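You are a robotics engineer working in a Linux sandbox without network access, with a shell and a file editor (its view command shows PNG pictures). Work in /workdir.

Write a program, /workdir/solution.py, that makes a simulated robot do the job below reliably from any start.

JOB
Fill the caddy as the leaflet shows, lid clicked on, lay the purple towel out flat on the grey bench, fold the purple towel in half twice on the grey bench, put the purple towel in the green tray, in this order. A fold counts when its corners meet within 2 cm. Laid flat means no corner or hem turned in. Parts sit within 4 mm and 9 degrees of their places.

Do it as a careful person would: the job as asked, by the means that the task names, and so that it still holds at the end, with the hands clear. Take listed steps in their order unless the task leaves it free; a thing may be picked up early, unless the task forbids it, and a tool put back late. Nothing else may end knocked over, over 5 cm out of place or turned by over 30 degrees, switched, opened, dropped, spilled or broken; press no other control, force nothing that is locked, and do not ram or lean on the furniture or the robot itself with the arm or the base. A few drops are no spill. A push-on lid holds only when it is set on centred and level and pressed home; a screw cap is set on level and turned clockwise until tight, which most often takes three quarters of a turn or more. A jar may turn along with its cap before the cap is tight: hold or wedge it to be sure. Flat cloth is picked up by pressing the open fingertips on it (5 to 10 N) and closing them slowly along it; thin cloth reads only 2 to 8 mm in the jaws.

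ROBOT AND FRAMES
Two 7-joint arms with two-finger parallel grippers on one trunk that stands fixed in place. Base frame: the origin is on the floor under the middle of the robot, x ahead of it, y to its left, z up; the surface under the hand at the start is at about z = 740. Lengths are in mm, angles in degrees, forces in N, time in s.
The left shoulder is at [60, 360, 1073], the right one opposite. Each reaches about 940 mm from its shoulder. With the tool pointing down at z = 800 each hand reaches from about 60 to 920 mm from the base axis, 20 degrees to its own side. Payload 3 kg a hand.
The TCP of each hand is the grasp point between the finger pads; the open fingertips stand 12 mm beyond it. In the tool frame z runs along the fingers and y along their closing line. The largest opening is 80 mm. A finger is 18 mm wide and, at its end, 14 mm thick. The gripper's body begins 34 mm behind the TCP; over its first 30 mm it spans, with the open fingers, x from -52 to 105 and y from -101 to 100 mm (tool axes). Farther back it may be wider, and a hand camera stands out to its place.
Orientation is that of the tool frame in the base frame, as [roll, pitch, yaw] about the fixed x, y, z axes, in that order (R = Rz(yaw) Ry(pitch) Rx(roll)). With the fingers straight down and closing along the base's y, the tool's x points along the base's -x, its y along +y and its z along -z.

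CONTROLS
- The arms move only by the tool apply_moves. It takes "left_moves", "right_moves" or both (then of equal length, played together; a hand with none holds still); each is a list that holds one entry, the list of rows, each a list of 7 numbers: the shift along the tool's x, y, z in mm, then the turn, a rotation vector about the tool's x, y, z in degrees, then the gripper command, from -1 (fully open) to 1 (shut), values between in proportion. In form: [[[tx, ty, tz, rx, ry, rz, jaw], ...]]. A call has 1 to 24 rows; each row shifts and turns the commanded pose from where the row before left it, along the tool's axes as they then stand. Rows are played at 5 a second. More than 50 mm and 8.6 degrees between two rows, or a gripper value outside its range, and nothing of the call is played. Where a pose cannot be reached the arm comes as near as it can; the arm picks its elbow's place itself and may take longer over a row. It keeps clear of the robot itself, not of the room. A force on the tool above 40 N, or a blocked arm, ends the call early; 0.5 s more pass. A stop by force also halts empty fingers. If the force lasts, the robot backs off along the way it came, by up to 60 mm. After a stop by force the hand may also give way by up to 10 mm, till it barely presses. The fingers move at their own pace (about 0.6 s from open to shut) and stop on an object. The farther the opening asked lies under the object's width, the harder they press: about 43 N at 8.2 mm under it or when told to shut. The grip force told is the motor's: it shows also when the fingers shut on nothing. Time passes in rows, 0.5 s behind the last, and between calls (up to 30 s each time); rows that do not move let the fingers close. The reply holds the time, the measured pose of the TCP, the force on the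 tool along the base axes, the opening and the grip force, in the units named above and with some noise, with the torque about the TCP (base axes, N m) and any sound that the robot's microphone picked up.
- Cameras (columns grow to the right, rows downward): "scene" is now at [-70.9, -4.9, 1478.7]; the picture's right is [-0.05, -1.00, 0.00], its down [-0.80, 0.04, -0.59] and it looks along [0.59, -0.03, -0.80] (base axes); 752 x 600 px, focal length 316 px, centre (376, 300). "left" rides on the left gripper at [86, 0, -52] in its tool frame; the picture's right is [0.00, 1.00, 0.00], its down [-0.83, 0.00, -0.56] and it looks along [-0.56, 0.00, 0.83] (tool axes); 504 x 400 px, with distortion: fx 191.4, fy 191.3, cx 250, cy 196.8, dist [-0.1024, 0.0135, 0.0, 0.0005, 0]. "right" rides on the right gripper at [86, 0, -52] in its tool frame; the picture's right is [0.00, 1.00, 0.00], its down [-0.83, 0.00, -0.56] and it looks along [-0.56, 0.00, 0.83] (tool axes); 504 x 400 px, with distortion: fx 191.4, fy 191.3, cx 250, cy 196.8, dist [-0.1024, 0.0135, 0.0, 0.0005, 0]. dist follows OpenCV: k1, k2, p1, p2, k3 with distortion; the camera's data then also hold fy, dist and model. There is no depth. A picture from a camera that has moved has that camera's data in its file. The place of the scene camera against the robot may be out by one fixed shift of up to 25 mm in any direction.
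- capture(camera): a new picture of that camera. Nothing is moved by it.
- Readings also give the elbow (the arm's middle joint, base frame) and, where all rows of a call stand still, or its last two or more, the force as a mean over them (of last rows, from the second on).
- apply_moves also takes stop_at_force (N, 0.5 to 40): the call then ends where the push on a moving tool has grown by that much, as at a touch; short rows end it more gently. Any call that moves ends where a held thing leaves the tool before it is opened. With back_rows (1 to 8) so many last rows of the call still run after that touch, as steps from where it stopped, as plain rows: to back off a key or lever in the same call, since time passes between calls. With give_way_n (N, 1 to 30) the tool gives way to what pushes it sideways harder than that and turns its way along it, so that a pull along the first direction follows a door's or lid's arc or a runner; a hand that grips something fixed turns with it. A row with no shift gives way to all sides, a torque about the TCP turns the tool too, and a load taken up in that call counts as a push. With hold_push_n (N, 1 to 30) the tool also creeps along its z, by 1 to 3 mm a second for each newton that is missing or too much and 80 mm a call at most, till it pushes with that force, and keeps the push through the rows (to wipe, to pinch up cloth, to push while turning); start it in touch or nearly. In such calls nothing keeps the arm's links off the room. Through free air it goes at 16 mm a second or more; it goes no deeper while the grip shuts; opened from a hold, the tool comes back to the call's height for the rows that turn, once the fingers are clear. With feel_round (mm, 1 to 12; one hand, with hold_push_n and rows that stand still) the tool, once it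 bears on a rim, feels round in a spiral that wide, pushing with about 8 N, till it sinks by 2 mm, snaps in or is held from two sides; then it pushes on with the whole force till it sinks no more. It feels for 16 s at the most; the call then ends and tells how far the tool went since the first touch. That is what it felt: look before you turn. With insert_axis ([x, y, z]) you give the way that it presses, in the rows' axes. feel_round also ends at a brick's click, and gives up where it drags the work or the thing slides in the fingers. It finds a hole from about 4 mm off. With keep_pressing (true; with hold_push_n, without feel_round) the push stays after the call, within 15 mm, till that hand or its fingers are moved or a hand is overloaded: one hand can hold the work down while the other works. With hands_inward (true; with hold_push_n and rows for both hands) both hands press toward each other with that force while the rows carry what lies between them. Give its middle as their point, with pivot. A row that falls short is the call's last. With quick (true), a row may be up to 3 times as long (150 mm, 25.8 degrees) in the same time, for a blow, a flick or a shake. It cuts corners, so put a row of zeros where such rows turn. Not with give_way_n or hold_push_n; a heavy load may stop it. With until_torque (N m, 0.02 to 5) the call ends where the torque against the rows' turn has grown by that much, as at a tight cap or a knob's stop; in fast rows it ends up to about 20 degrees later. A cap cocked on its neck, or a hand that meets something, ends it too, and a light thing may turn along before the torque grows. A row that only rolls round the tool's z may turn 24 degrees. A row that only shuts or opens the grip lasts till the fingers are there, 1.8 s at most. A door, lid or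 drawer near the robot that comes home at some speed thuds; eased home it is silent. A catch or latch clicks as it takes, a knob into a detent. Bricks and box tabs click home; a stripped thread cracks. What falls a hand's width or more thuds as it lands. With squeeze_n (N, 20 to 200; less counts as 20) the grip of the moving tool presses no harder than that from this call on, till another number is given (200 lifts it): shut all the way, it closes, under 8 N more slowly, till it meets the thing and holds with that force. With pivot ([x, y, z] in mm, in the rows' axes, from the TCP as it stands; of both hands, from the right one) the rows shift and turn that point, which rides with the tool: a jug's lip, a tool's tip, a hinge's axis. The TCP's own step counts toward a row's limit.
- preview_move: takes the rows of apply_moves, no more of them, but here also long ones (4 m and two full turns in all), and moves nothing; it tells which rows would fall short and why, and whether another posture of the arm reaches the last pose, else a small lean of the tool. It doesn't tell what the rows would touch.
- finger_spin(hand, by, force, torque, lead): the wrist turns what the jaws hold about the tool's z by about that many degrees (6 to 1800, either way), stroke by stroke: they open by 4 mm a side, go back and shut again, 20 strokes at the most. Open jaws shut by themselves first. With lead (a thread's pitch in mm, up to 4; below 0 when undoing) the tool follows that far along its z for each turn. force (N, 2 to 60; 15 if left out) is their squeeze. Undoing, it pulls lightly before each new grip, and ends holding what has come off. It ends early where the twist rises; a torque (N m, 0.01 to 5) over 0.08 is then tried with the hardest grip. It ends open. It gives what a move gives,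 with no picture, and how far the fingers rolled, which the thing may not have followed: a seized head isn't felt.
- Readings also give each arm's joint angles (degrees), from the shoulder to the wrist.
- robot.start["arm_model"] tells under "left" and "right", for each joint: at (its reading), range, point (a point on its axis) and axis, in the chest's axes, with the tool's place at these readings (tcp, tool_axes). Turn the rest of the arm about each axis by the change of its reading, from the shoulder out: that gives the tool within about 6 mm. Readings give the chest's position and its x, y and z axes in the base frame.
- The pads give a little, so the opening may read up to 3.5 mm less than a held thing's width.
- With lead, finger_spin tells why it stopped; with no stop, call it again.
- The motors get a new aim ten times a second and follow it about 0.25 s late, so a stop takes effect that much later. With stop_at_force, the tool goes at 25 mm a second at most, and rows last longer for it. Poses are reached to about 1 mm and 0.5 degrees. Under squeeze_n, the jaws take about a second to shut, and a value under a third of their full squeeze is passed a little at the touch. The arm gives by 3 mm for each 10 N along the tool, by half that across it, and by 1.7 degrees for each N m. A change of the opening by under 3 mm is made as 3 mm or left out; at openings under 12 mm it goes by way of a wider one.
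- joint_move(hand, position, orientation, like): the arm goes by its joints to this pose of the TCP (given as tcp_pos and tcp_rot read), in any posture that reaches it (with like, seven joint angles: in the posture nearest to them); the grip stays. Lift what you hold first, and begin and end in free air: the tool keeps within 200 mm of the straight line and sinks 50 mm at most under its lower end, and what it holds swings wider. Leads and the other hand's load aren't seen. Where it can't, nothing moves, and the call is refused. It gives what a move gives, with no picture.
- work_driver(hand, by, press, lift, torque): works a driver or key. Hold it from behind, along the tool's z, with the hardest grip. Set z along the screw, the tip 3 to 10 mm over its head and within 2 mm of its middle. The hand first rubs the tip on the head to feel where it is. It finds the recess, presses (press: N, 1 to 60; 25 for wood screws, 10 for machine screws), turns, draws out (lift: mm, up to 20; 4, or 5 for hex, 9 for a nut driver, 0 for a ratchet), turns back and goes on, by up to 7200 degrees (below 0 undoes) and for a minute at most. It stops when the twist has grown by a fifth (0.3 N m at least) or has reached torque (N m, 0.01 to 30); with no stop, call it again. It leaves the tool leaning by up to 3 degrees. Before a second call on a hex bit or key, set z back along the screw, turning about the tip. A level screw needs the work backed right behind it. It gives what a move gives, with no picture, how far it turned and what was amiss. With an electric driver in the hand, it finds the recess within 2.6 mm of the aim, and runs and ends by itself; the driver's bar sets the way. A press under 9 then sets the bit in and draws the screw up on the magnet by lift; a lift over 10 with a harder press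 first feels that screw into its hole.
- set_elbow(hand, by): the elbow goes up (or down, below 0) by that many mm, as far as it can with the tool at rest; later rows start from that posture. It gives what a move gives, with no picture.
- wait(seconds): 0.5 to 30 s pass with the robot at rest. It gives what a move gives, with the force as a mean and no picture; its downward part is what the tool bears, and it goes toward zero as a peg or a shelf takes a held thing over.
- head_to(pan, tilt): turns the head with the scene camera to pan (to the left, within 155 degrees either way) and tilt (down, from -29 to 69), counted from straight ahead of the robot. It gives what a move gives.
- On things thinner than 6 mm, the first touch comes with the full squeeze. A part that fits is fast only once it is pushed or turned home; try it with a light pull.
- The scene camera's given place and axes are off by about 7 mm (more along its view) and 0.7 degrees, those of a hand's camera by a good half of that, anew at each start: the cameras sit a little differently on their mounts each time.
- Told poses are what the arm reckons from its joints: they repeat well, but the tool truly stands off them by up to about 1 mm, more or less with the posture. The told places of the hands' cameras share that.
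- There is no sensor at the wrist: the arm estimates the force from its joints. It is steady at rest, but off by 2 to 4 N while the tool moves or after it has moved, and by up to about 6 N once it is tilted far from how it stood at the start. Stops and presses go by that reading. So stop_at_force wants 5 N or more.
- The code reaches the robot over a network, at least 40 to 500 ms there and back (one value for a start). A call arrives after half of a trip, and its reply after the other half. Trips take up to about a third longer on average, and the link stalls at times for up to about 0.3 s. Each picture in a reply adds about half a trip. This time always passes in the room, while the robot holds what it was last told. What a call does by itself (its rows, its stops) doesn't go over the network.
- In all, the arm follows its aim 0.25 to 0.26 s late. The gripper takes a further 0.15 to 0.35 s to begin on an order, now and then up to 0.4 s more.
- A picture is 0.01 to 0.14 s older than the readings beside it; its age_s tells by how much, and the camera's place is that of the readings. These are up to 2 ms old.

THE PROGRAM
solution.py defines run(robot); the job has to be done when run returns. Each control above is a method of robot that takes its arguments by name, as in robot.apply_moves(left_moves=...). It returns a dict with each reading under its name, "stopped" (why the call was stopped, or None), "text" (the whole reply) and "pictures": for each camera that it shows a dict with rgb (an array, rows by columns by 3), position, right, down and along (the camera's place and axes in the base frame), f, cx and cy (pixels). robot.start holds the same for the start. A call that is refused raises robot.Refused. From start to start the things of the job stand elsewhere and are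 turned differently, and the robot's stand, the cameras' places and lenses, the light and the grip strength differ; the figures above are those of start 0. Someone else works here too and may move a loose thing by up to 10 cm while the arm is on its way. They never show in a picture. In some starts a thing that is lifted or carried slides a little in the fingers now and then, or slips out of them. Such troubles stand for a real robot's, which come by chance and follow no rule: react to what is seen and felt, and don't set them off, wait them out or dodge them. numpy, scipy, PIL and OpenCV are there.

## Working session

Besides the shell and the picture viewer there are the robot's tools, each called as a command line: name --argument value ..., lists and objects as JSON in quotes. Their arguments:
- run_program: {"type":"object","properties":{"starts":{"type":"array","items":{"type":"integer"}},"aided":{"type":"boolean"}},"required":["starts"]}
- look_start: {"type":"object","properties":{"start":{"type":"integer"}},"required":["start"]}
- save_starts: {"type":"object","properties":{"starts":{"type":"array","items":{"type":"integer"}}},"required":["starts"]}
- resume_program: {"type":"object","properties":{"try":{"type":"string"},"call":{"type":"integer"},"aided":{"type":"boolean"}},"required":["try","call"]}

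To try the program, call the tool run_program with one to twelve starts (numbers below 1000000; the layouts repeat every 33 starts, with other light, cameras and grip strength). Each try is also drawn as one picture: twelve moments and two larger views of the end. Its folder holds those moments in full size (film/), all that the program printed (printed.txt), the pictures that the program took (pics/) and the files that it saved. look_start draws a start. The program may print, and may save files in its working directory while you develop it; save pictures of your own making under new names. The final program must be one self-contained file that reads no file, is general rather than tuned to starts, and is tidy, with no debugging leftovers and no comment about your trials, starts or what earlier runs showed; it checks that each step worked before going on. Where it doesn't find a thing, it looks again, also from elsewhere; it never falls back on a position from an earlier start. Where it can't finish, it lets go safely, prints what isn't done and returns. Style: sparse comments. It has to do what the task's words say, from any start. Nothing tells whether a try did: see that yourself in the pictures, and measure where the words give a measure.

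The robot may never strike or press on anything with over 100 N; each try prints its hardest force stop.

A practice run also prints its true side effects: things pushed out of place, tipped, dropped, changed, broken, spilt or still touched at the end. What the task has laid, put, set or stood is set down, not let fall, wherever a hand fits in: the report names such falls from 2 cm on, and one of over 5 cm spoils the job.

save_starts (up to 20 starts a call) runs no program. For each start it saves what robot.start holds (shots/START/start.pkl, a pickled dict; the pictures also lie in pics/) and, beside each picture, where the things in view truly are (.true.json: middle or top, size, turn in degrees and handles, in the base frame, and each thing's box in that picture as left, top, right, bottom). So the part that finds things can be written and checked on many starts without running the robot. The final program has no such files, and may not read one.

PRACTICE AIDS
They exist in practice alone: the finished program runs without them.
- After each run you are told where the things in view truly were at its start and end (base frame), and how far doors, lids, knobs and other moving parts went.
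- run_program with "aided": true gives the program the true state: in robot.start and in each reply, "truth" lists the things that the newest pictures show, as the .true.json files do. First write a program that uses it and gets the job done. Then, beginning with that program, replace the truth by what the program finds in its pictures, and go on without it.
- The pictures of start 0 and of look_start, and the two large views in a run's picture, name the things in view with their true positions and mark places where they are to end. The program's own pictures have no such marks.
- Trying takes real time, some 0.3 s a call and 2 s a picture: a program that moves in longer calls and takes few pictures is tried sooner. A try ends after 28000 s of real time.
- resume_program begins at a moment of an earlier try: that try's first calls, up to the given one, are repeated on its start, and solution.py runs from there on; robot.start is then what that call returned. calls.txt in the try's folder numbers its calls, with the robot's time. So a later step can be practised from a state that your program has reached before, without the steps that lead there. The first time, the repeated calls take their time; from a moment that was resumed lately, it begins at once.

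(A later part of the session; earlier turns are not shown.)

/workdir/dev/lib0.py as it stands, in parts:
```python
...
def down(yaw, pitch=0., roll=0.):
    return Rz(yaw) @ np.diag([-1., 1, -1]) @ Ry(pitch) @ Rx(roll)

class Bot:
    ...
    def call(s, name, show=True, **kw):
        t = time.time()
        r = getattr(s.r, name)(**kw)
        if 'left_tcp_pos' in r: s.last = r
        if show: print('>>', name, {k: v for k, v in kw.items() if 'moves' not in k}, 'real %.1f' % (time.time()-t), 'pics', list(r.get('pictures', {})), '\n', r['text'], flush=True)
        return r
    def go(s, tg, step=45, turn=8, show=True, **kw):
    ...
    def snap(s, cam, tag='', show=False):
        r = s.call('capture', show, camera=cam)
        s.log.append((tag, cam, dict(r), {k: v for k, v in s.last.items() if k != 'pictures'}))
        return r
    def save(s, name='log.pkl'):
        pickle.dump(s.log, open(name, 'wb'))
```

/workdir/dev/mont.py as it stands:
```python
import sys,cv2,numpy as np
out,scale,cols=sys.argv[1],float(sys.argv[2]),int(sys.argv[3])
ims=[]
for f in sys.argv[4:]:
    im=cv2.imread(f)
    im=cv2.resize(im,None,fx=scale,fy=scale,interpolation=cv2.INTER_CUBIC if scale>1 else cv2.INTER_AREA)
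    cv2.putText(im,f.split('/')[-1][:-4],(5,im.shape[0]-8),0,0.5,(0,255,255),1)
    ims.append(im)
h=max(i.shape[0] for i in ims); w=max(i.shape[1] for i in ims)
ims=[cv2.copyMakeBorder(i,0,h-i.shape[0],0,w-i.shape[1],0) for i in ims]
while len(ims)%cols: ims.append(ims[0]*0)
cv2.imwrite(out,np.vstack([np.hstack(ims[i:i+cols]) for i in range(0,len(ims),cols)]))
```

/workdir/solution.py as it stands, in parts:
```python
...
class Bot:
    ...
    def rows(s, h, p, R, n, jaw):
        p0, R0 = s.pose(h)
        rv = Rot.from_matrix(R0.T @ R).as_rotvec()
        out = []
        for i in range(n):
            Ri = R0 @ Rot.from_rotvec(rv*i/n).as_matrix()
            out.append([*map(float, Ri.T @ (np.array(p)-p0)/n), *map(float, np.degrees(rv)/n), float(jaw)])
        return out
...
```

View /workdir/pics/a.png

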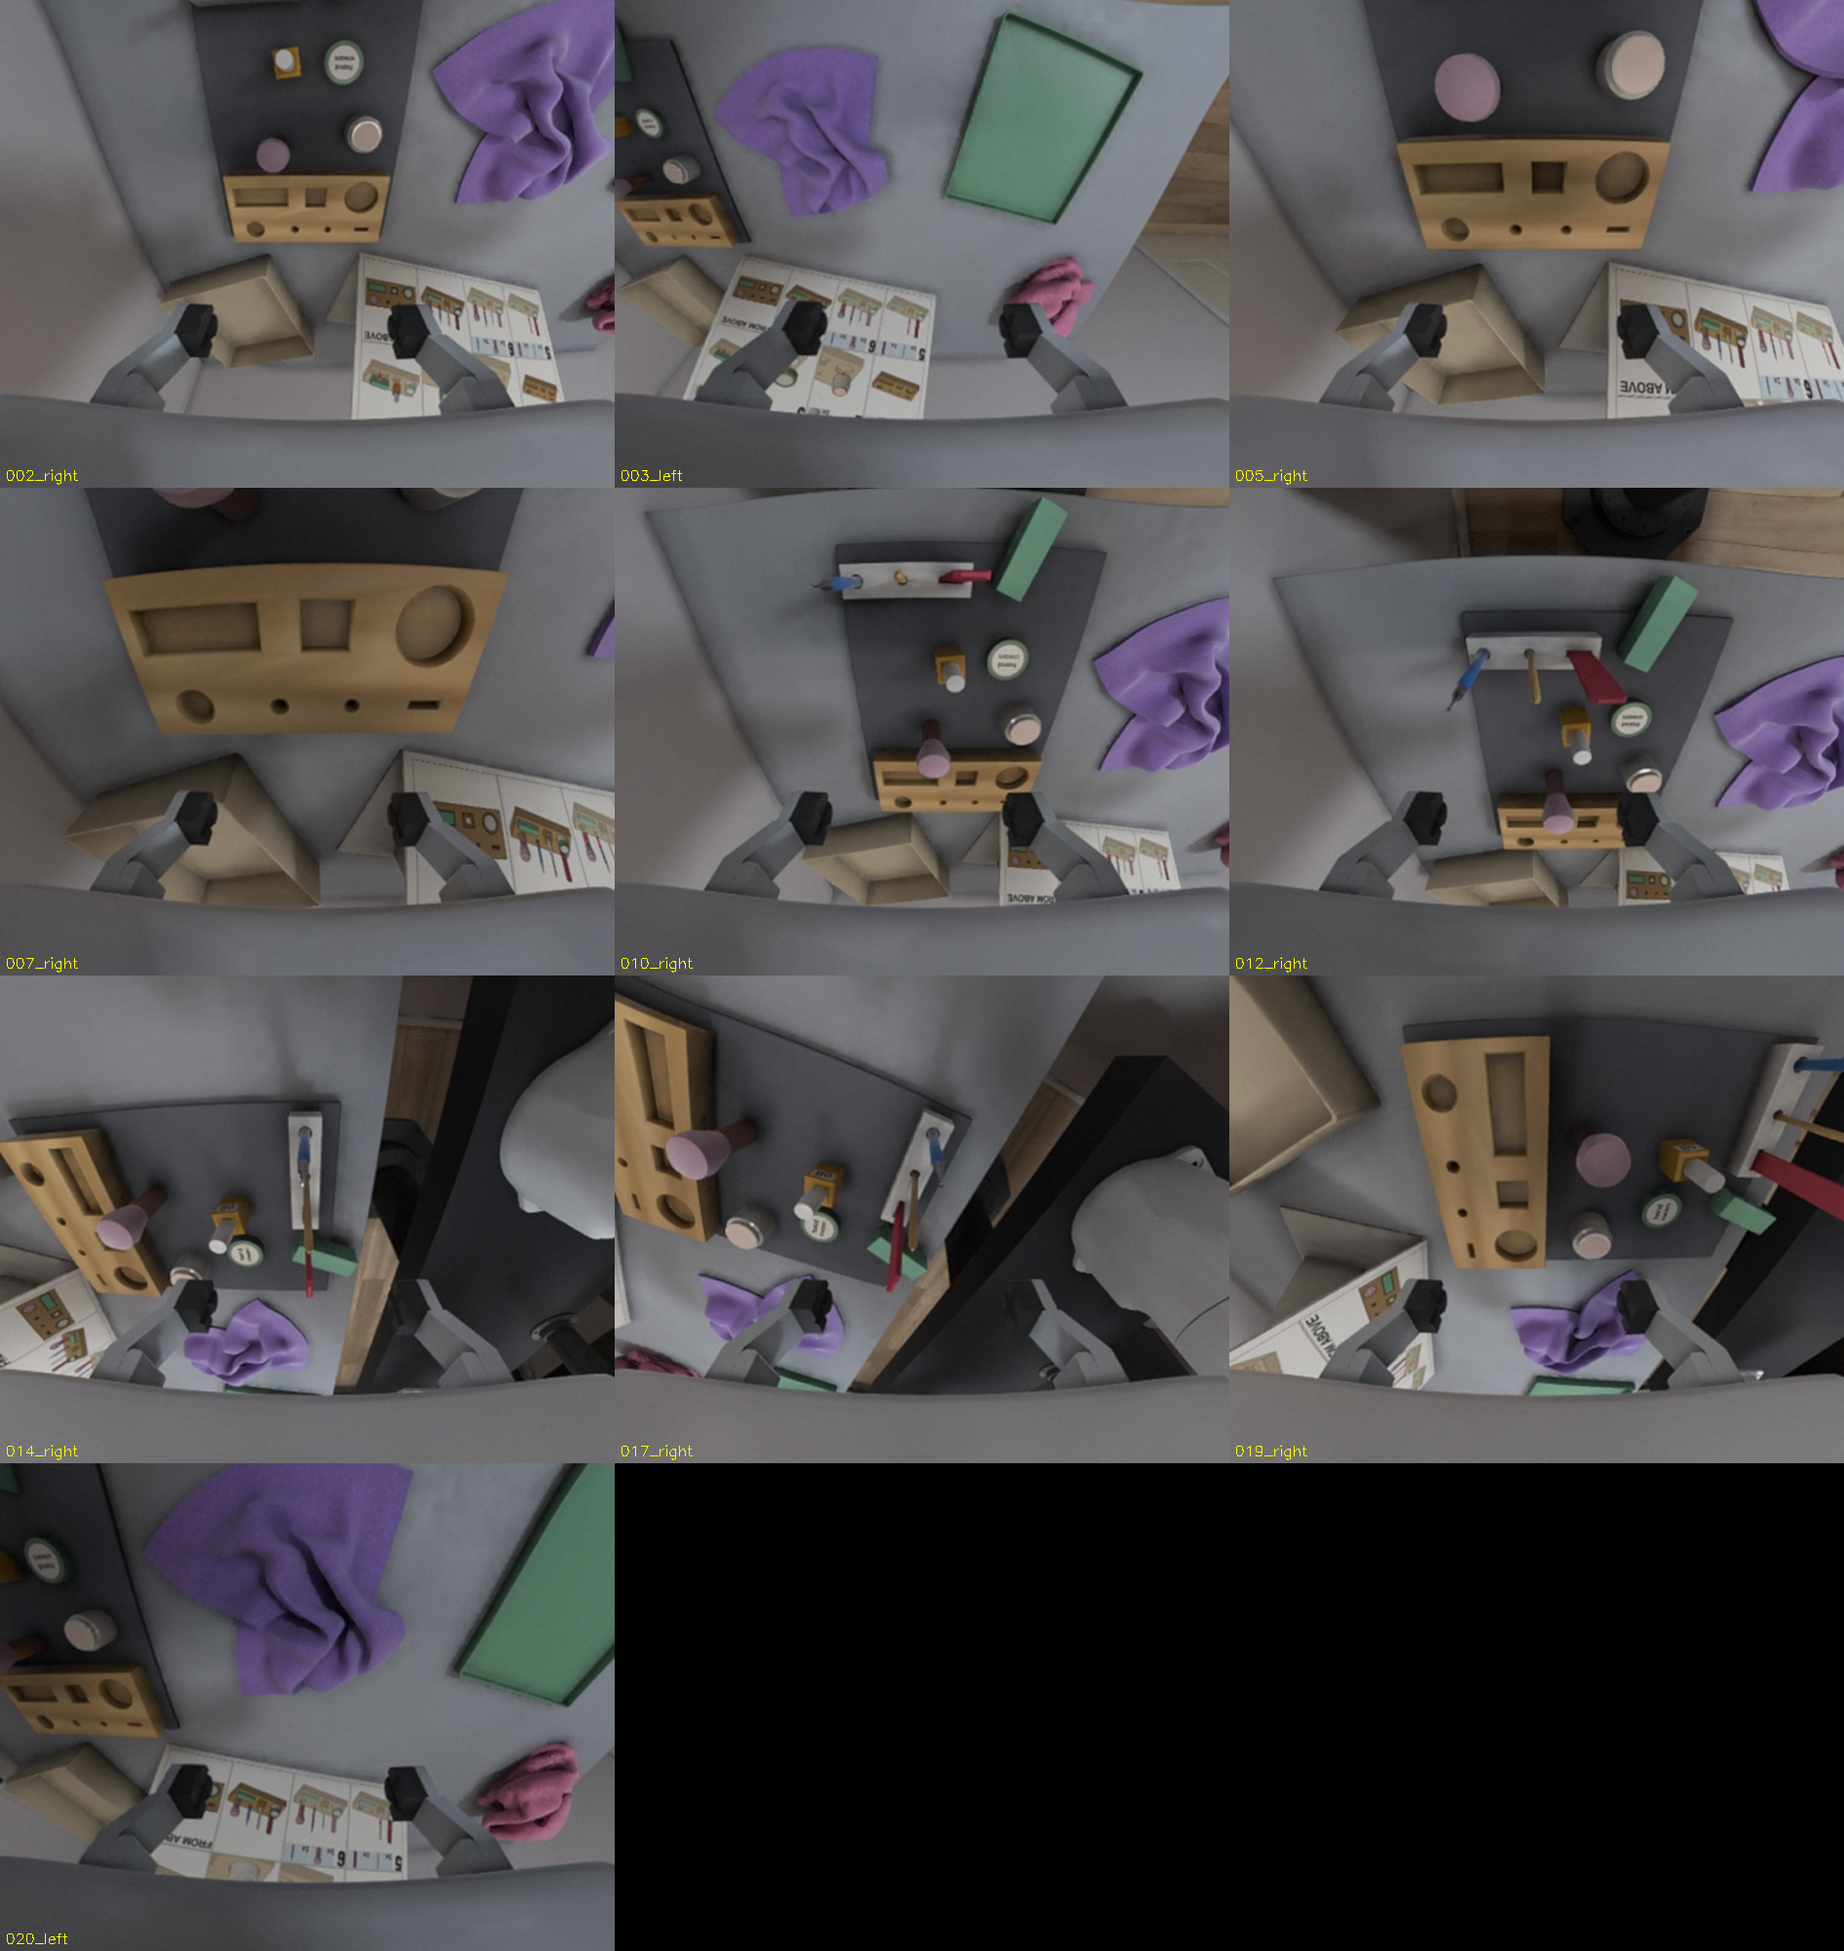

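View /workdir/runs/004_start1/film.png

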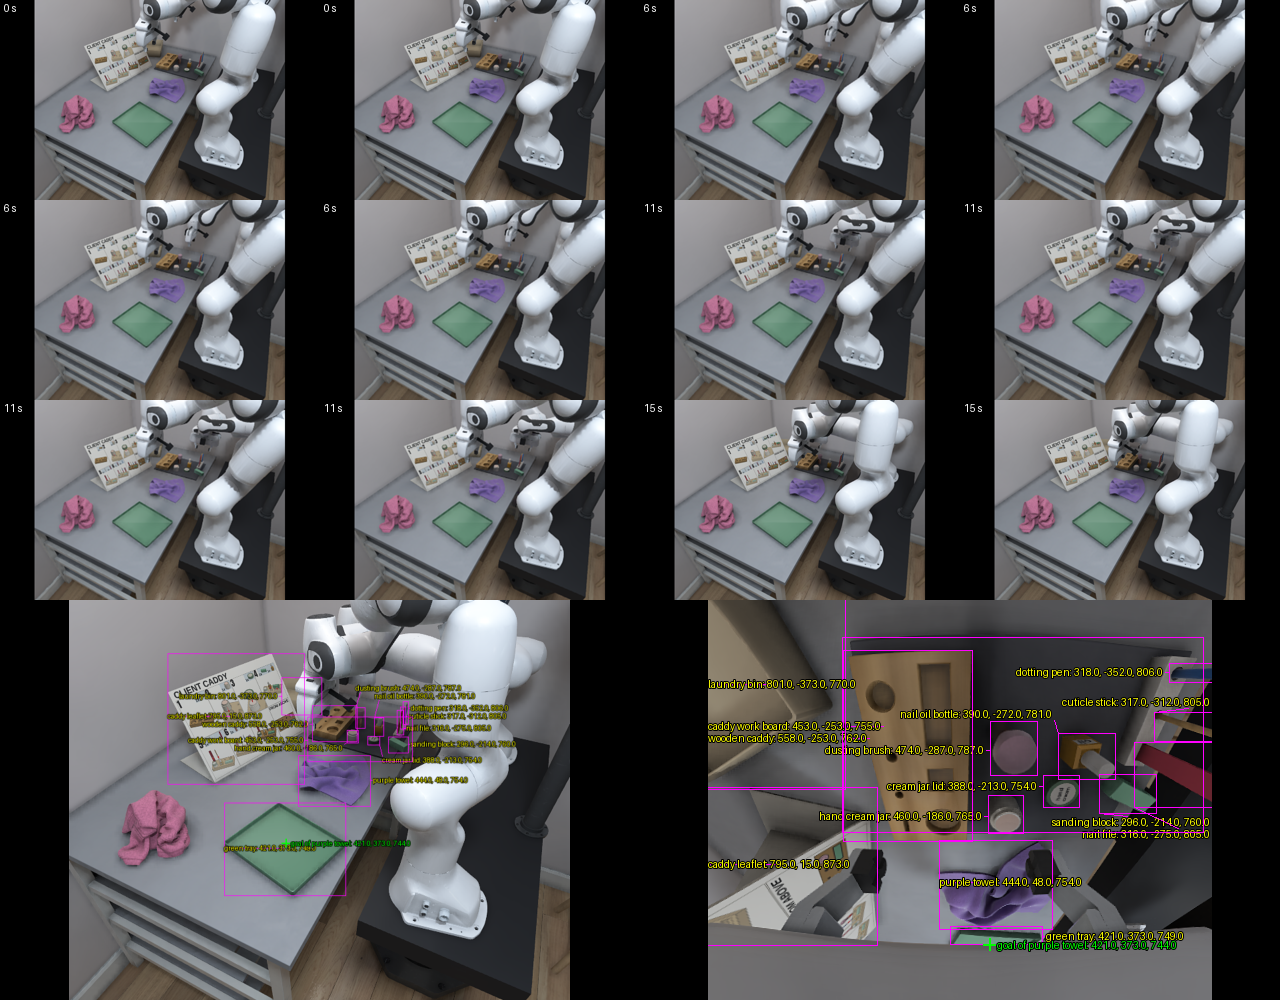

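```bash
cd /workdir && cat >> dev/lib0.py <<'E'
    def brief(s, tag=''):
        r = s.last
        print(tag, 't=%.1f' % r['t'], 'stop', r['stopped'], *['| %s p%s f%s gap %.1f gf %.0f' % (h[0], r[h+'_tcp_pos'], r[h+'_wrist_force'], r[h+'_finger_gap'], r[h+'_grasp_force']) for h in ('left', 'right')], 'real %.0f' % (time.time()-T0), flush=True)
    def still(s, hands, jaws, **kw):
        for h in hands: s.jaw[h] = jaws[-1]
        return s.call('apply_moves', False, **{h+'_moves': [[[0,0,0,0,0,0,float(j)] for j in jaws]] for h in hands}, **kw)
T0 = time.time()
def jaw_of(mm): return 1-mm/40.
def truth(r, name):
    for t in r.get('truth', []):
        if t['name'] == name: return t
E
cat > dev/t2.py <<'E'
def run(robot):
    b = Bot(robot)
    def tw(tag):
        r = b.snap('scene', tag); t = truth(r, 'purple towel'); print(tag, t and (t['own_corners'], t['lies_open'], t['top_z']), flush=True); return t
    t = tw('start')
    c = np.array(t['own_corners'])
    pr = c[2][:2] + [0, 30]; pl = c[3][:2] + [22, -22]
    b.jaw = {'left': jaw_of(36), 'right': jaw_of(36)}
    b.go({'right': ([*pr, 950], down(90)), 'left': ([*pl, 950], down(-90))}, show=False); b.brief('above')
    b.go({'right': ([*pr, 765], down(90)), 'left': ([*pl, 765], down(-90))}, show=False); b.brief('low')
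    b.snap('right'); b.snap('left')
    for h in ('right', 'left'):
        b.still([h], [b.jaw[h]]*6, hold_push_n=7); b.brief('press'); print(b.last['text'][-300:])
        b.still([h], np.linspace(b.jaw[h], 1, 10).tolist()+[1,1], hold_push_n=7); b.brief('pinch')
        b.snap(h)
    tw('pinched')
    b.go({'right': ([*pr, 850], down(90)), 'left': ([*pl, 850], down(-90))}, step=20, show=False); b.brief('up')
    tw('up')
    b.go({'right': ([450, -75, 1080], down(90)), 'left': ([450, 165, 1080], down(-90))}, step=25, show=False); b.brief('up')
    tw('hang'); b.snap('right'); b.snap('left')
    b.go({'right': ([620, -75, 1060], down(90)), 'left': ([620, 165, 1060], down(-90))}, step=25, show=False); b.brief('fw')
    tw('fw')
    b.go({'right': ([540, -75, 930], down(90)), 'left': ([540, 165, 930], down(-90))}, step=20, show=False); b.brief('l1')
    tw('l1')
    b.go({'right': ([400, -75, 790], down(90)), 'left': ([400, 165, 790], down(-90))}, step=20, show=False); b.brief('l2')
    tw('l2')
    b.go({'right': ([330, -75, 762], down(90)), 'left': ([330, 165, 762], down(-90))}, step=20, show=False); b.brief('l3')
    tw('l3'); b.snap('right'); b.snap('left')
    b.still(['left', 'right'], [jaw_of(36)]*3)
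    b.go({'right': ([330, -75, 900], down(90)), 'left': ([330, 165, 900], down(-90))}, step=20, show=False); b.brief('off')
    tw('off')
    b.go({'right': ([450, -300, 1050], down(0)), 'left': ([500, 50, 1000], down(0))}, show=False); b.brief('look')
    b.snap('left')
    b.save()
E
cat dev/lib0.py dev/t2.py > solution.py
```

```text
(no output)
```

run_program --starts '[13]' --aided true

```text
start 13: the program ran to its end; ended at 41 s after 33 calls; force stops 0; side effects: none; picture: runs/005_start13/film.png
truly, at the start (base frame, mm): hand cream jar middle [453.0, -173.0, 765.0], turned -90.0 degrees; nail oil bottle middle [373.0, -287.0, 781.0], turned 59.0 degrees; sanding block middle [327.0, -433.0, 752.0], turned -169.0 degrees; nail file middle [316.0, -275.0, 805.0], turned -90.0 degrees; cuticle stick middle [317.0, -312.0, 805.0], turned -90.0 degrees; dotting pen middle [318.0, -352.0, 806.0], turned -90.0 degrees; dusting brush middle [400.0, -344.0, 787.0], turned 45.0 degrees; cream jar lid middle [373.0, -170.0, 754.0], turned -9.0 degrees; purple towel middle [444.0, 48.0, 754.0], its own corners [[460.0, 60.0, 743.0], [557.0, -28.0, 746.0], [390.0, -109.0, 743.0], [325.0, 146.0, 743.0]], 48% lying open; grey bench top [648.0, 52.0, 740.0], turned -90.0 degrees; green tray top [441.0, 337.0, 744.0], turned -73.0 degrees; wooden caddy middle [558.0, -253.0, 762.0], turned -90.0 degrees; green tray middle [441.0, 337.0, 749.0], turned -73.0 degrees; caddy work board middle [453.0, -253.0, 755.0], turned -90.0 degrees; caddy leaflet middle [769.0, -17.0, 873.0], turned -84.0 degrees; laundry bin middle [805.0, -369.0, 770.0], turned -88.0 degrees
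truly, at the end (base frame, mm): hand cream jar middle [453.0, -173.0, 765.0], turned -90.0 degrees; nail oil bottle middle [373.0, -287.0, 781.0], turned 59.0 degrees; sanding block middle [327.0, -433.0, 752.0], turned -169.0 degrees; nail file middle [316.0, -275.0, 805.0], turned -90.0 degrees; cuticle stick middle [317.0, -312.0, 805.0], turned -90.0 degrees; dotting pen middle [318.0, -352.0, 806.0], turned -90.0 degrees; dusting brush middle [400.0, -344.0, 787.0], turned 45.0 degrees; cream jar lid middle [373.0, -170.0, 754.0], turned -9.0 degrees; purple towel middle [457.0, 50.0, 745.0], its own corners [[567.0, 189.0, 743.0], [622.0, -78.0, 745.0], [316.0, -101.0, 756.0], [285.0, 163.0, 743.0]], 92% lying open; grey bench top [648.0, 52.0, 740.0], turned -90.0 degrees; green tray top [441.0, 337.0, 744.0], turned -73.0 degrees; caddy work board middle [453.0, -253.0, 755.0], turned -90.0 degrees; wooden caddy middle [558.0, -253.0, 762.0], turned -90.0 degrees; caddy leaflet middle [769.0, -17.0, 873.0], turned -84.0 degrees; green tray middle [441.0, 337.0, 749.0], turned -73.0 degrees
es: [29.7, 24.3, 7.3, 146.4, -15.6, 9.9, -38.1]
right_elbow: [232.2, -250.0, 1327.0]
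left joints allow a turn about the tool's z of: [210.0, -220.0]
chest position: [-0.2, -0.2, 1073.1]
chest axes: [[1.0, 0.0, 0.0002], [0.0, 1.0, 0.0], [-0.0002, 0.0, 1.0]]
pinch t=16.4 stop None | l p[347.0, 124.0, 756.7] f[0.4, 1.3, 7.3] gap 4.4 gf 19 | r p[391.0, -78.3, 755.9] f[-0.6, -2.0, 7.1] gap 4.4 gf 21 real 50
pinched ([[460.0, 60.0, 743.0], [557.0, -28.0, 746.0], [385.0, -108.0, 750.0], [332.0, 141.0, 742.0]], 0.45, 782.0)
up t=18.5 stop None | l p[346.7, 124.3, 848.0] f[0.5, 1.4, 0.3] gap 4.4 gf 19 | r p[388.3, -79.4, 846.5] f[0.5, -1.0, 0.0] gap 4.3 gf 21 real 62
up ([[460.0, 59.0, 743.0], [561.0, -27.0, 746.0], [382.0, -109.0, 841.0], [336.0, 140.0, 819.0]], 0.44, 850.0)
up t=21.6 stop None | l p[450.1, 164.3, 1080.0] f[-0.4, -4.4, -1.1] gap 4.4 gf 19 | r p[448.9, -73.2, 1081.4] f[0.2, 3.3, 1.0] gap 4.3 gf 21 real 76
hang ([[457.0, 181.0, 777.0], [452.0, -84.0, 783.0], [444.0, -104.0, 1075.0], [435.0, 172.0, 1058.0]], 0.13, 1078.0)
fw t=24.3 stop None | l p[619.8, 164.1, 1060.6] f[-1.7, -5.4, 0.8] gap 4.4 gf 20 | r p[618.6, -74.7, 1060.6] f[-1.7, 4.7, 1.1] gap 4.3 gf 21 real 89
fw ([[641.0, 183.0, 758.0], [643.0, -84.0, 761.0], [614.0, -105.0, 1053.0], [605.0, 172.0, 1038.0]], 0.16, 1057.0)
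l1 t=26.8 stop None | l p[541.1, 164.9, 930.6] f[1.1, -6.8, 1.7] gap 4.4 gf 20 | r p[540.3, -74.9, 930.2] f[0.0, 5.1, 0.3] gap 4.3 gf 21 real 100
l1 ([[617.0, 180.0, 743.0], [634.0, -87.0, 745.0], [535.0, -105.0, 924.0], [526.0, 172.0, 909.0]], 0.35, 927.0)
l2 t=29.7 stop None | l p[400.0, 164.7, 789.9] f[-1.6, -7.5, 1.8] gap 4.4 gf 19 | r p[400.6, -75.8, 790.2] f[0.6, 6.1, -0.5] gap 4.3 gf 21 real 112
l2 ([[613.0, 179.0, 743.0], [634.0, -87.0, 745.0], [396.0, -105.0, 784.0], [385.0, 172.0, 768.0]], 0.72, 788.0)
l3 t=31.4 stop None | l p[331.0, 164.9, 763.0] f[2.1, -6.1, 0.7] gap 4.4 gf 19 | r p[330.8, -74.7, 761.8] f[0.9, 4.0, -0.5] gap 4.3 gf 21 real 120
l3 ([[567.0, 189.0, 743.0], [622.0, -78.0, 745.0], [326.0, -105.0, 756.0], [315.0, 172.0, 743.0]], 0.86, 762.0)
off t=37.0 stop None | l p[325.9, 168.9, 897.9] f[-0.5, 0.4, -1.2] gap 36.4 gf 0 | r p[325.6, -78.6, 898.3] f[-1.0, -1.5, 0.8] gap 36.3 gf 0 real 138
off ([[567.0, 189.0, 743.0], [622.0, -78.0, 745.0], [316.0, -101.0, 756.0], [285.0, 163.0, 743.0]], 0.92, 762.0)
look t=40.2 stop None | l p[499.8, 49.7, 1000.7] f[-0.6, 0.0, -0.1] gap 36.4 gf 0 | r p[450.3, -300.9, 1050.0] f[0.7, -2.3, 0.4] gap 36.3 gf 0 real 144
```

```bash
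cd /workdir; d=$(ls -d runs/* | tail -1); echo $d; ls $d/pics | grep png | tr '\n' ' '
```

```text
runs/005_start13
000_left.png 000_right.png 000_scene.png 001_scene.png 004_right.png 005_left.png 010_right.png 014_left.png 015_scene.png 017_scene.png 019_scene.png 020_right.png 021_left.png 023_scene.png 025_scene.png 027_scene.png 029_scene.png 030_right.png 031_left.png 035_scene.png 037_left.png 
```

```bash
cd /workdir; d=runs/005_start13/pics; python3 dev/mont.py pics/a.png 1 4 $d/004_right.png $d/005_left.png $d/010_right.png $d/014_left.png $d/020_right.png $d/021_left.png $d/030_right.png $d/031_left.png; python3 dev/mont.py pics/b.png 0.8 3 $d/0{15,19,25,29,35}_scene.png $d/037_left.png; head -50 runs/005_start13/printed.txt | cut -c1-200 | grep -vE "chest|elbow"; cat runs/005_start13/calls.txt | tr '\n' ';'
```

```text
start ([[460.0, 60.0, 743.0], [557.0, -28.0, 746.0], [390.0, -109.0, 743.0], [325.0, 146.0, 743.0]], 0.48, 782.0)
above t=3.3 stop None | l p[346.7, 124.0, 951.0] f[1.2, 0.5, 0.4] gap 35.9 gf 0 | r p[389.6, -78.9, 950.1] f[1.1, -1.9, -0.9] gap 35.8 gf 0 real 5
low t=4.9 stop None | l p[345.8, 124.7, 764.4] f[0.5, -0.3, 2.5] gap 35.9 gf 0 | r p[389.2, -79.0, 765.4] f[0.6, -0.5, 2.7] gap 35.8 gf 0 real 8
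press t=7.2 stop None | l p[346.0, 124.6, 764.4] f[0.2, 0.0, 1.1] gap 35.9 gf 0 | r p[390.3, -78.6, 756.3] f[-1.0, -2.2, 4.6] gap 35.8 gf 0 real 17
gap: 35.8
right_grasp_force: 0.0
right_joint angles: [30.6, 24.1, 6.6, 146.5, -15.8, 10.0, -37.4]
right joints allow a turn about the tool's z of: [220.0, -210.0]
pinch t=10.7 stop None | l p[346.0, 124.6, 764.4] f[0.0, -0.1, 1.1] gap 35.9 gf 0 | r p[391.0, -78.3, 755.9] f[-1.1, -2.1, 7.1] gap 4.4 gf 21 real 28
press t=12.8 stop None | l p[346.9, 124.4, 757.9] f[0.2, -0.1, 2.1] gap 35.9 gf 0 | r p[391.0, -78.3, 755.9] f[-0.3, -2.0, 6.4] gap 4.4 gf 21 real 36
4.4
right_grasp_force: 21.2
right_joint angles: [29.7, 24.3, 7.3, 146.4, -15.6, 9.9, -38.1]
left joints allow a turn about the tool's z of: [210.0, -220.0]
pinch t=16.4 stop None | l p[347.0, 124.0, 756.7] f[0.4, 1.3, 7.3] gap 4.4 gf 19 | r p[391.0, -78.3, 755.9] f[-0.6, -2.0, 7.1] gap 4.4 gf 21 real 50
pinched ([[460.0, 60.0, 743.0], [557.0, -28.0, 746.0], [385.0, -108.0, 750.0], [332.0, 141.0, 742.0]], 0.45, 782.0)
up t=18.5 stop None | l p[346.7, 124.3, 848.0] f[0.5, 1.4, 0.3] gap 4.4 gf 19 | r p[388.3, -79.4, 846.5] f[0.5, -1.0, 0.0] gap 4.3 gf 21 real 62
up ([[460.0, 59.0, 743.0], [561.0, -27.0, 746.0], [382.0, -109.0, 841.0], [336.0, 140.0, 819.0]], 0.44, 850.0)
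up t=21.6 stop None | l p[450.1, 164.3, 1080.0] f[-0.4, -4.4, -1.1] gap 4.4 gf 19 | r p[448.9, -73.2, 1081.4] f[0.2, 3.3, 1.0] gap 4.3 gf 21 real 76
hang ([[457.0, 181.0, 777.0], [452.0, -84.0, 783.0], [444.0, -104.0, 1075.0], [435.0, 172.0, 1058.0]], 0.13, 1078.0)
fw t=24.3 stop None | l p[619.8, 164.1, 1060.6] f[-1.7, -5.4, 0.8] gap 4.4 gf 20 | r p[618.6, -74.7, 1060.6] f[-1.7, 4.7, 1.1] gap 4.3 gf 21 real 89
fw ([[641.0, 183.0, 758.0], [643.0, -84.0, 761.0], [614.0, -105.0, 1053.0], [605.0, 172.0, 1038.0]], 0.16, 1057.0)
l1 t=26.8 stop None | l p[541.1, 164.9, 930.6] f[1.1, -6.8, 1.7] gap 4.4 gf 20 | r p[540.3, -74.9, 930.2] f[0.0, 5.1, 0.3] gap 4.3 gf 21 real 100
l1 ([[617.0, 180.0, 743.0], [634.0, -87.0, 745.0], [535.0, -105.0, 924.0], [526.0, 172.0, 909.0]], 0.35, 927.0)
l2 t=29.7 stop None | l p[400.0, 164.7, 789.9] f[-1.6, -7.5, 1.8] gap 4.4 gf 19 | r p[400.6, -75.8, 790.2] f[0.6, 6.1, -0.5] gap 4.3 gf 21 real 112
l2 ([[613.0, 179.0, 743.0], [634.0, -87.0, 745.0], [396.0, -105.0, 784.0], [385.0, 172.0, 768.0]], 0.72, 788.0)
l3 t=31.4 stop None | l p[331.0, 164.9, 763.0] f[2.1, -6.1, 0.7] gap 4.4 gf 19 | r p[330.8, -74.7, 761.8] f[0.9, 4.0, -0.5] gap 4.3 gf 21 real 120
l3 ([[567.0, 189.0, 743.0], [622.0, -78.0, 745.0], [326.0, -105.0, 756.0], [315.0, 172.0, 743.0]], 0.86, 762.0)
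off t=37.0 stop None | l p[325.9, 168.9, 897.9] f[-0.5, 0.4, -1.2] gap 36.4 gf 0 | r p[325.6, -78.6, 898.3] f[-1.0, -1.5, 0.8] gap 36.3 gf 0 real 138
off ([[567.0, 189.0, 743.0], [622.0, -78.0, 745.0], [316.0, -101.0, 756.0], [285.0, 163.0, 743.0]], 0.92, 762.0)
look t=40.2 stop None | l p[499.8, 49.7, 1000.7] f[-0.6, 0.0, -0.1] gap 36.4 gf 0 | r p[450.3, -300.9, 1050.0] f[0.7, -2.3, 0.4] gap 36.3 gf 0 real 144
1 0.1 s capture;2 3.3 s apply_moves;3 4.9 s apply_moves;4 5.1 s capture;5 5.3 s capture;6 7.2 s apply_moves;7 10.7 s apply_moves;8 10.9 s capture;9 12.8 s apply_moves;10 16.4 s apply_moves;11 16.6 s capture;12 16.8 s capture;13 18.5 s apply_moves;14 18.7 s capture;15 21.6 s apply_moves;16 21.8 s capture;17 22.0 s capture;18 22.2 s capture;19 24.3 s apply_moves;20 24.5 s capture;21 26.8 s apply_moves;22 26.9 s capture;23 29.7 s apply_moves;24 29.8 s capture;25 31.4 s apply_moves;26 31.5 s capture;27 31.7 s capture;28 31.9 s capture;29 34.9 s apply_moves;30 37.0 s apply_moves;31 37.1 s capture;32 40.2 s apply_moves;33 40.4 s capture;
```

View /workdir/pics/a.png

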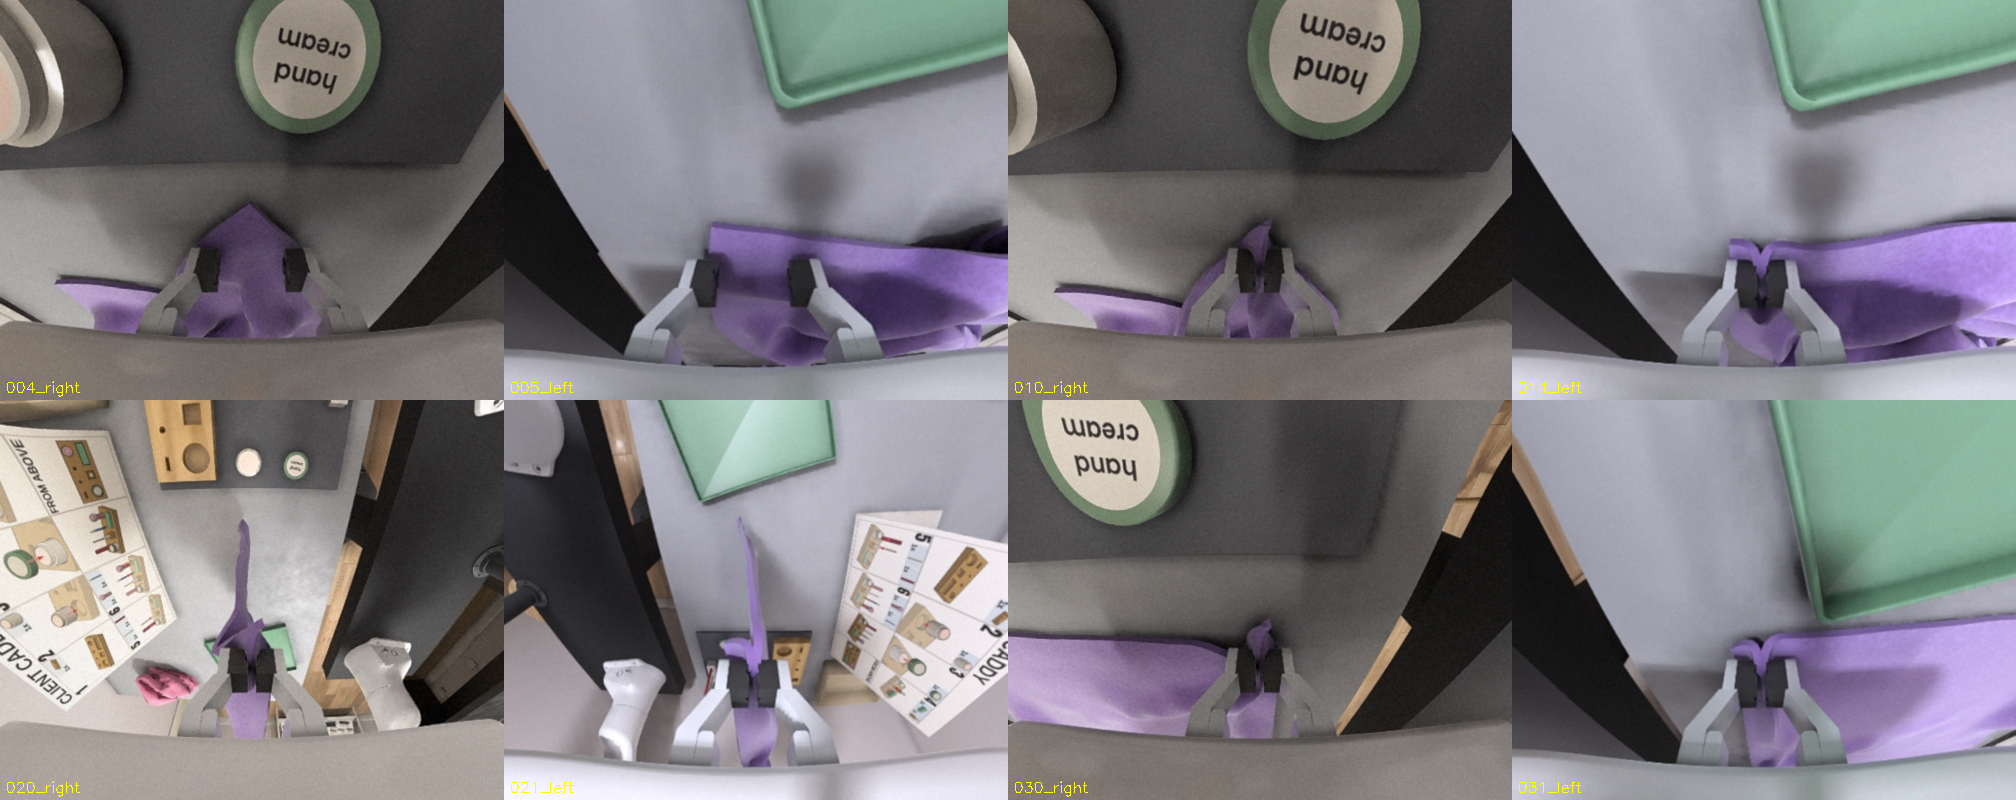

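View /workdir/pics/b.png

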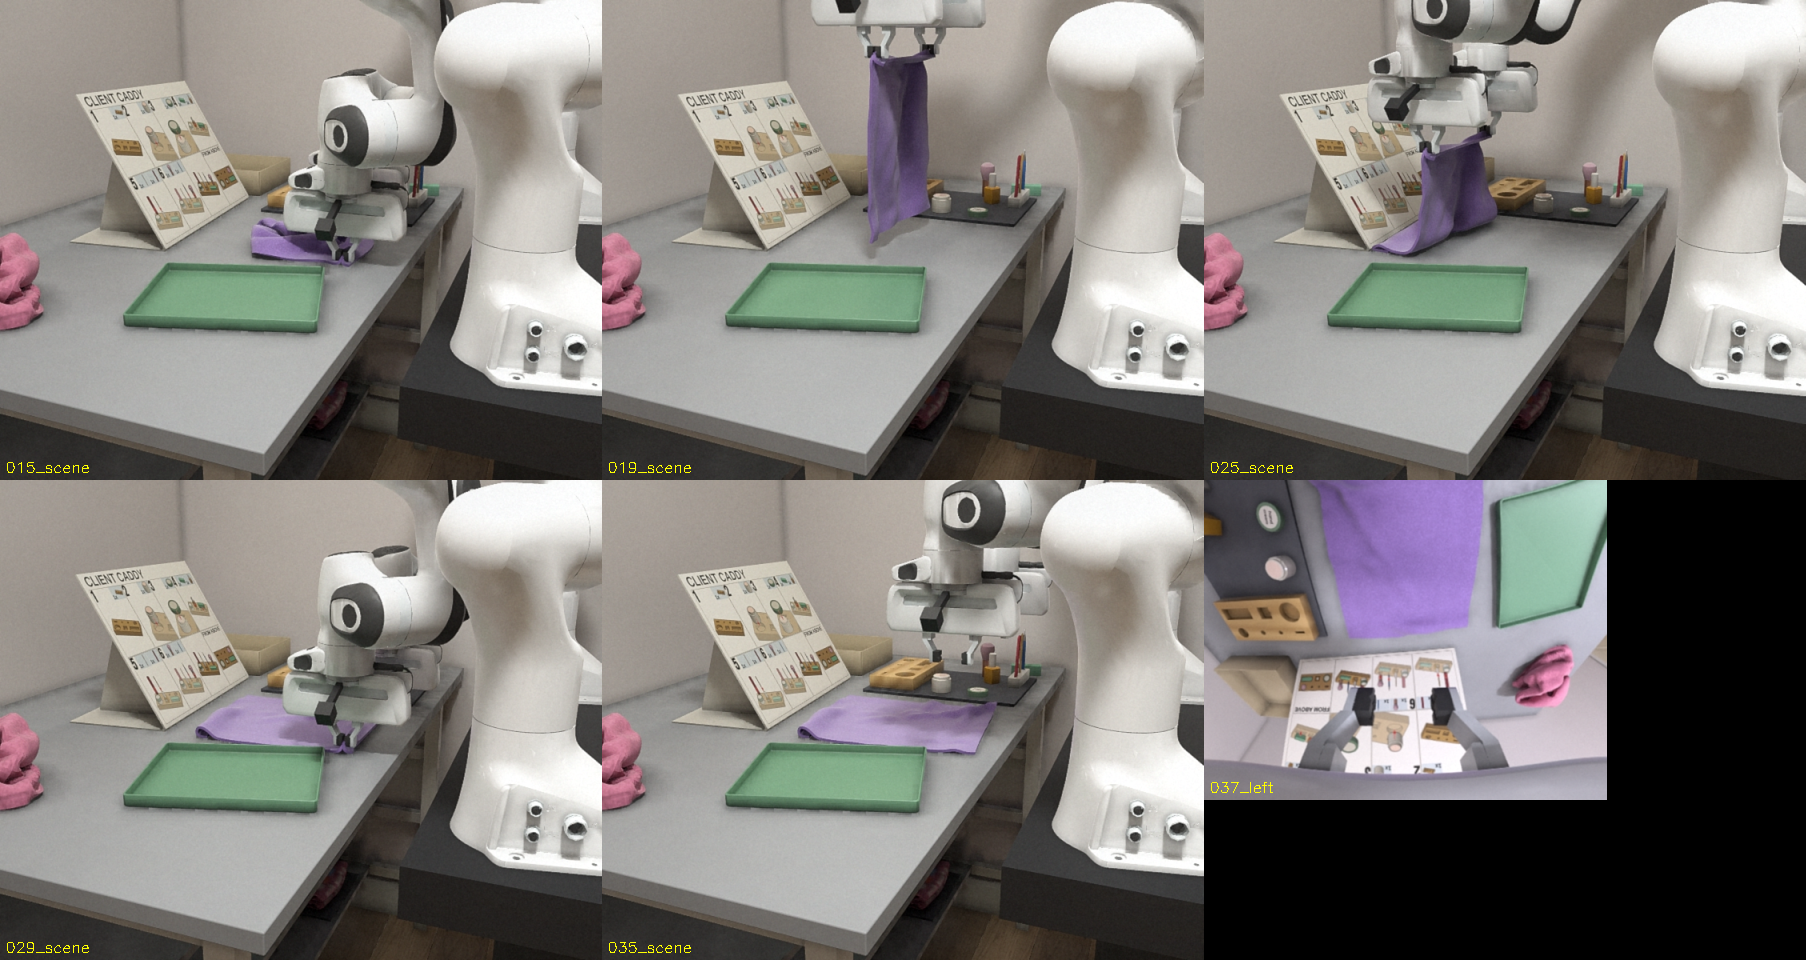

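```bash
cd /workdir && cat > dev/lib1.py <<'E'
import time, pickle
import numpy as np, cv2
from scipy.spatial.transform import Rotation as Rot
T0 = time.time()
def Rz(a): return Rot.from_euler('z', a, degrees=True).as_matrix()
def Ry(a): return Rot.from_euler('y', a, degrees=True).as_matrix()
def Rx(a): return Rot.from_euler('x', a, degrees=True).as_matrix()
def down(yaw, pitch=0., roll=0.):
    return Rz(yaw) @ np.diag([-1., 1, -1]) @ Ry(pitch) @ Rx(roll)
def jaw_of(mm): return 1-mm/40.
def truth(r, name):
    for t in r.get('truth', []):
        if t['name'] == name: return t
L, R_ = 'left', 'right'
class Bot:
    def __init__(s, robot):
        s.r = robot; s.last = robot.start; s.log = []
        if 'left_tcp_pos' not in s.last: s.last = robot.wait(seconds=0.5)
        s.jaw = {h: (jaw_of(s.last[h+'_finger_gap']) if s.last[h+'_grasp_force'] < 5 else 1.) for h in (L, R_)}
        s.jaw = {h: float(np.clip(j, -1, 1)) for h, j in s.jaw.items()}
        s.cmd = {h: s.pose(h) for h in (L, R_)}
        s.n = 0
    def pose(s, h):
        return np.array(s.last[h+'_tcp_pos'], float), Rot.from_euler('xyz', s.last[h+'_tcp_rot'], degrees=True).as_matrix()
    def sync(s, *hs):
        for h in hs: s.cmd[h] = s.pose(h)
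    def call(s, name, **kw):
        r = getattr(s.r, name)(**kw); s.n += 1
        if 'left_tcp_pos' in r: s.last = r
        for l in r['text'].split('\n'):
            if not l.startswith(('t:', 'left_', 'right_', 'chest', 'head pan', 'taken')) and 'joints allow' not in l: print('   !', l)
        return r
    def path(s, tag, paths, step=45, turn=8, **kw):
        hs = list(paths); rows = {h: [] for h in hs}
        for k in range(len(paths[hs[0]])):
            n = 1
            for h in hs:
                p, R = paths[h][k][:2]; p0, R0 = s.cmd[h]
                n = max(n, int(np.ceil(np.linalg.norm(np.array(p)-p0)/step)), int(np.ceil(np.degrees(Rot.from_matrix(R0.T@R).magnitude())/turn)))
            for h in hs:
                p, R = paths[h][k][:2]; p0, R0 = s.cmd[h]; p = np.array(p, float)
                j0 = s.jaw[h]; j1 = jaw_of(paths[h][k][2]) if len(paths[h][k]) > 2 else j0
                rv = Rot.from_matrix(R0.T @ R).as_rotvec()
                for i in range(n):
                    Ri = R0 @ Rot.from_rotvec(rv*i/n).as_matrix()
                    rows[h].append([*map(float, Ri.T @ (p-p0)/n), *map(float, np.degrees(rv)/n), float(j0+(j1-j0)*(i+1)/n)])
                s.cmd[h] = (p, R); s.jaw[h] = j1
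        for i in range(0, len(rows[hs[0]]), 24):
            r = s.call('apply_moves', **{h+'_moves': [rows[h][i:i+24]] for h in hs}, **kw)
            if r['stopped']:
                s.sync(*hs); break
        s.brief(tag, hs)
        return r
    def go(s, tag, tg, **kw): return s.path(tag, {h: [v] for h, v in tg.items()}, **kw)
    def still(s, tag, hands, jaws, **kw):
        for h in hands: s.jaw[h] = jaws[-1]
        r = s.call('apply_moves', **{h+'_moves': [[[0,0,0,0,0,0,float(j)] for j in jaws]] for h in hands}, **kw)
        s.brief(tag, hands)
        return r
    def brief(s, tag, hs):
        r = s.last
        print('#%d' % s.n, tag, 't=%.1f' % r['t'], r['stopped'] or '', *['| %s p%s e%s f%s gap %.1f gf %.0f' % (h[0], r[h+'_tcp_pos'], np.round(s.pose(h)[0]-s.cmd[h][0], 1).tolist(), r[h+'_wrist_force'], r[h+'_finger_gap'], r[h+'_grasp_force']) for h in hs], 'real %.0f' % (time.time()-T0), flush=True)
    def snap(s, cam, tag=''):
        r = s.call('capture', camera=cam)
        s.log.append((tag, cam, dict(r), {k: v for k, v in s.last.items() if k != 'pictures'}))
        return r
    def tw(s, tag, cam='scene'):
        t = truth(s.snap(cam, tag), 'purple towel')
        print('#%d' % s.n, '  TOWEL', tag, t and (np.array(t['own_corners']).astype(int).tolist(), t['lies_open'], t['top_z']), flush=True)
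        return t and np.array(t['own_corners'])
    def save(s, name='log.pkl'):
        pickle.dump(s.log, open(name, 'wb'))
    def pinch(s, hs, force=7):
        for h in hs:
            j = s.jaw[h]
            s.still('pinch', [h], [j]*4+np.linspace(j, 1, 7)[1:].tolist()+[1], hold_push_n=force)
            s.sync(h)
def unit(v): return np.array(v, float)/np.linalg.norm(v)
E
cat > dev/t3.py <<'E'
def run(robot):
    b = Bot(robot)
    c = b.tw('start')
    e2, i2 = unit([-.72, .69]), unit([.69, .72])
    e3, i3 = unit([-.1, -1]), unit([1, -.1])
    pr = c[2][:2] + 16*e2 + 19*i2; pl = c[3][:2] + 16*e3 + 19*i3
    Rr, Rl = down(-44), down(-96)
    b.path('above', {R_: [([*pr, 900], Rr, 24), ([*pr, 759], Rr)], L: [([*pl, 900], Rl, 24), ([*pl, 759], Rl)]})
    b.snap('right'); b.snap('left')
    b.pinch([R_, L])
    b.snap('right'); b.snap('left')
    print(b.last['text'])
    Rr2, Rl2 = down(-75), down(-90)
    yr, yl = -80, 152
    b.path('up', {R_: [([*pr, 850], Rr), ([480, yr, 1075], Rr2), ([640, yr, 1075], Rr2)], L: [([*pl, 850], Rl), ([480, yl, 1075], Rl2), ([640, yl, 1075], Rl2)]}, step=30)
    b.tw('hang')
    print(b.last['text'])
    way = [(600, 1035), (540, 990), (450, 895), (350, 790), (318, 760)]
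    b.path('lay', {R_: [([x, yr, z], Rr2) for x, z in way[:2]], L: [([x, yl, z], Rl2) for x, z in way[:2]]}, step=20)
    b.tw('l1')
    b.path('lay', {R_: [([x, yr, z], Rr2) for x, z in way[2:]], L: [([x, yl, z], Rl2) for x, z in way[2:]]}, step=25)
    b.tw('l2')
    print(b.last['text'])
    b.still('open', [L, R_], [jaw_of(30)]*2)
    b.path('off', {R_: [([318, yr, 820], Rr2), ([450, -200, 1000], down(-40))], L: [([318, yl, 820], Rl2), ([500, 40, 1050], down(0))]})
    b.tw('off'); b.snap('left')
    b.save()
E
cat dev/lib1.py dev/t3.py > solution.py
```

```text
(no output)
```

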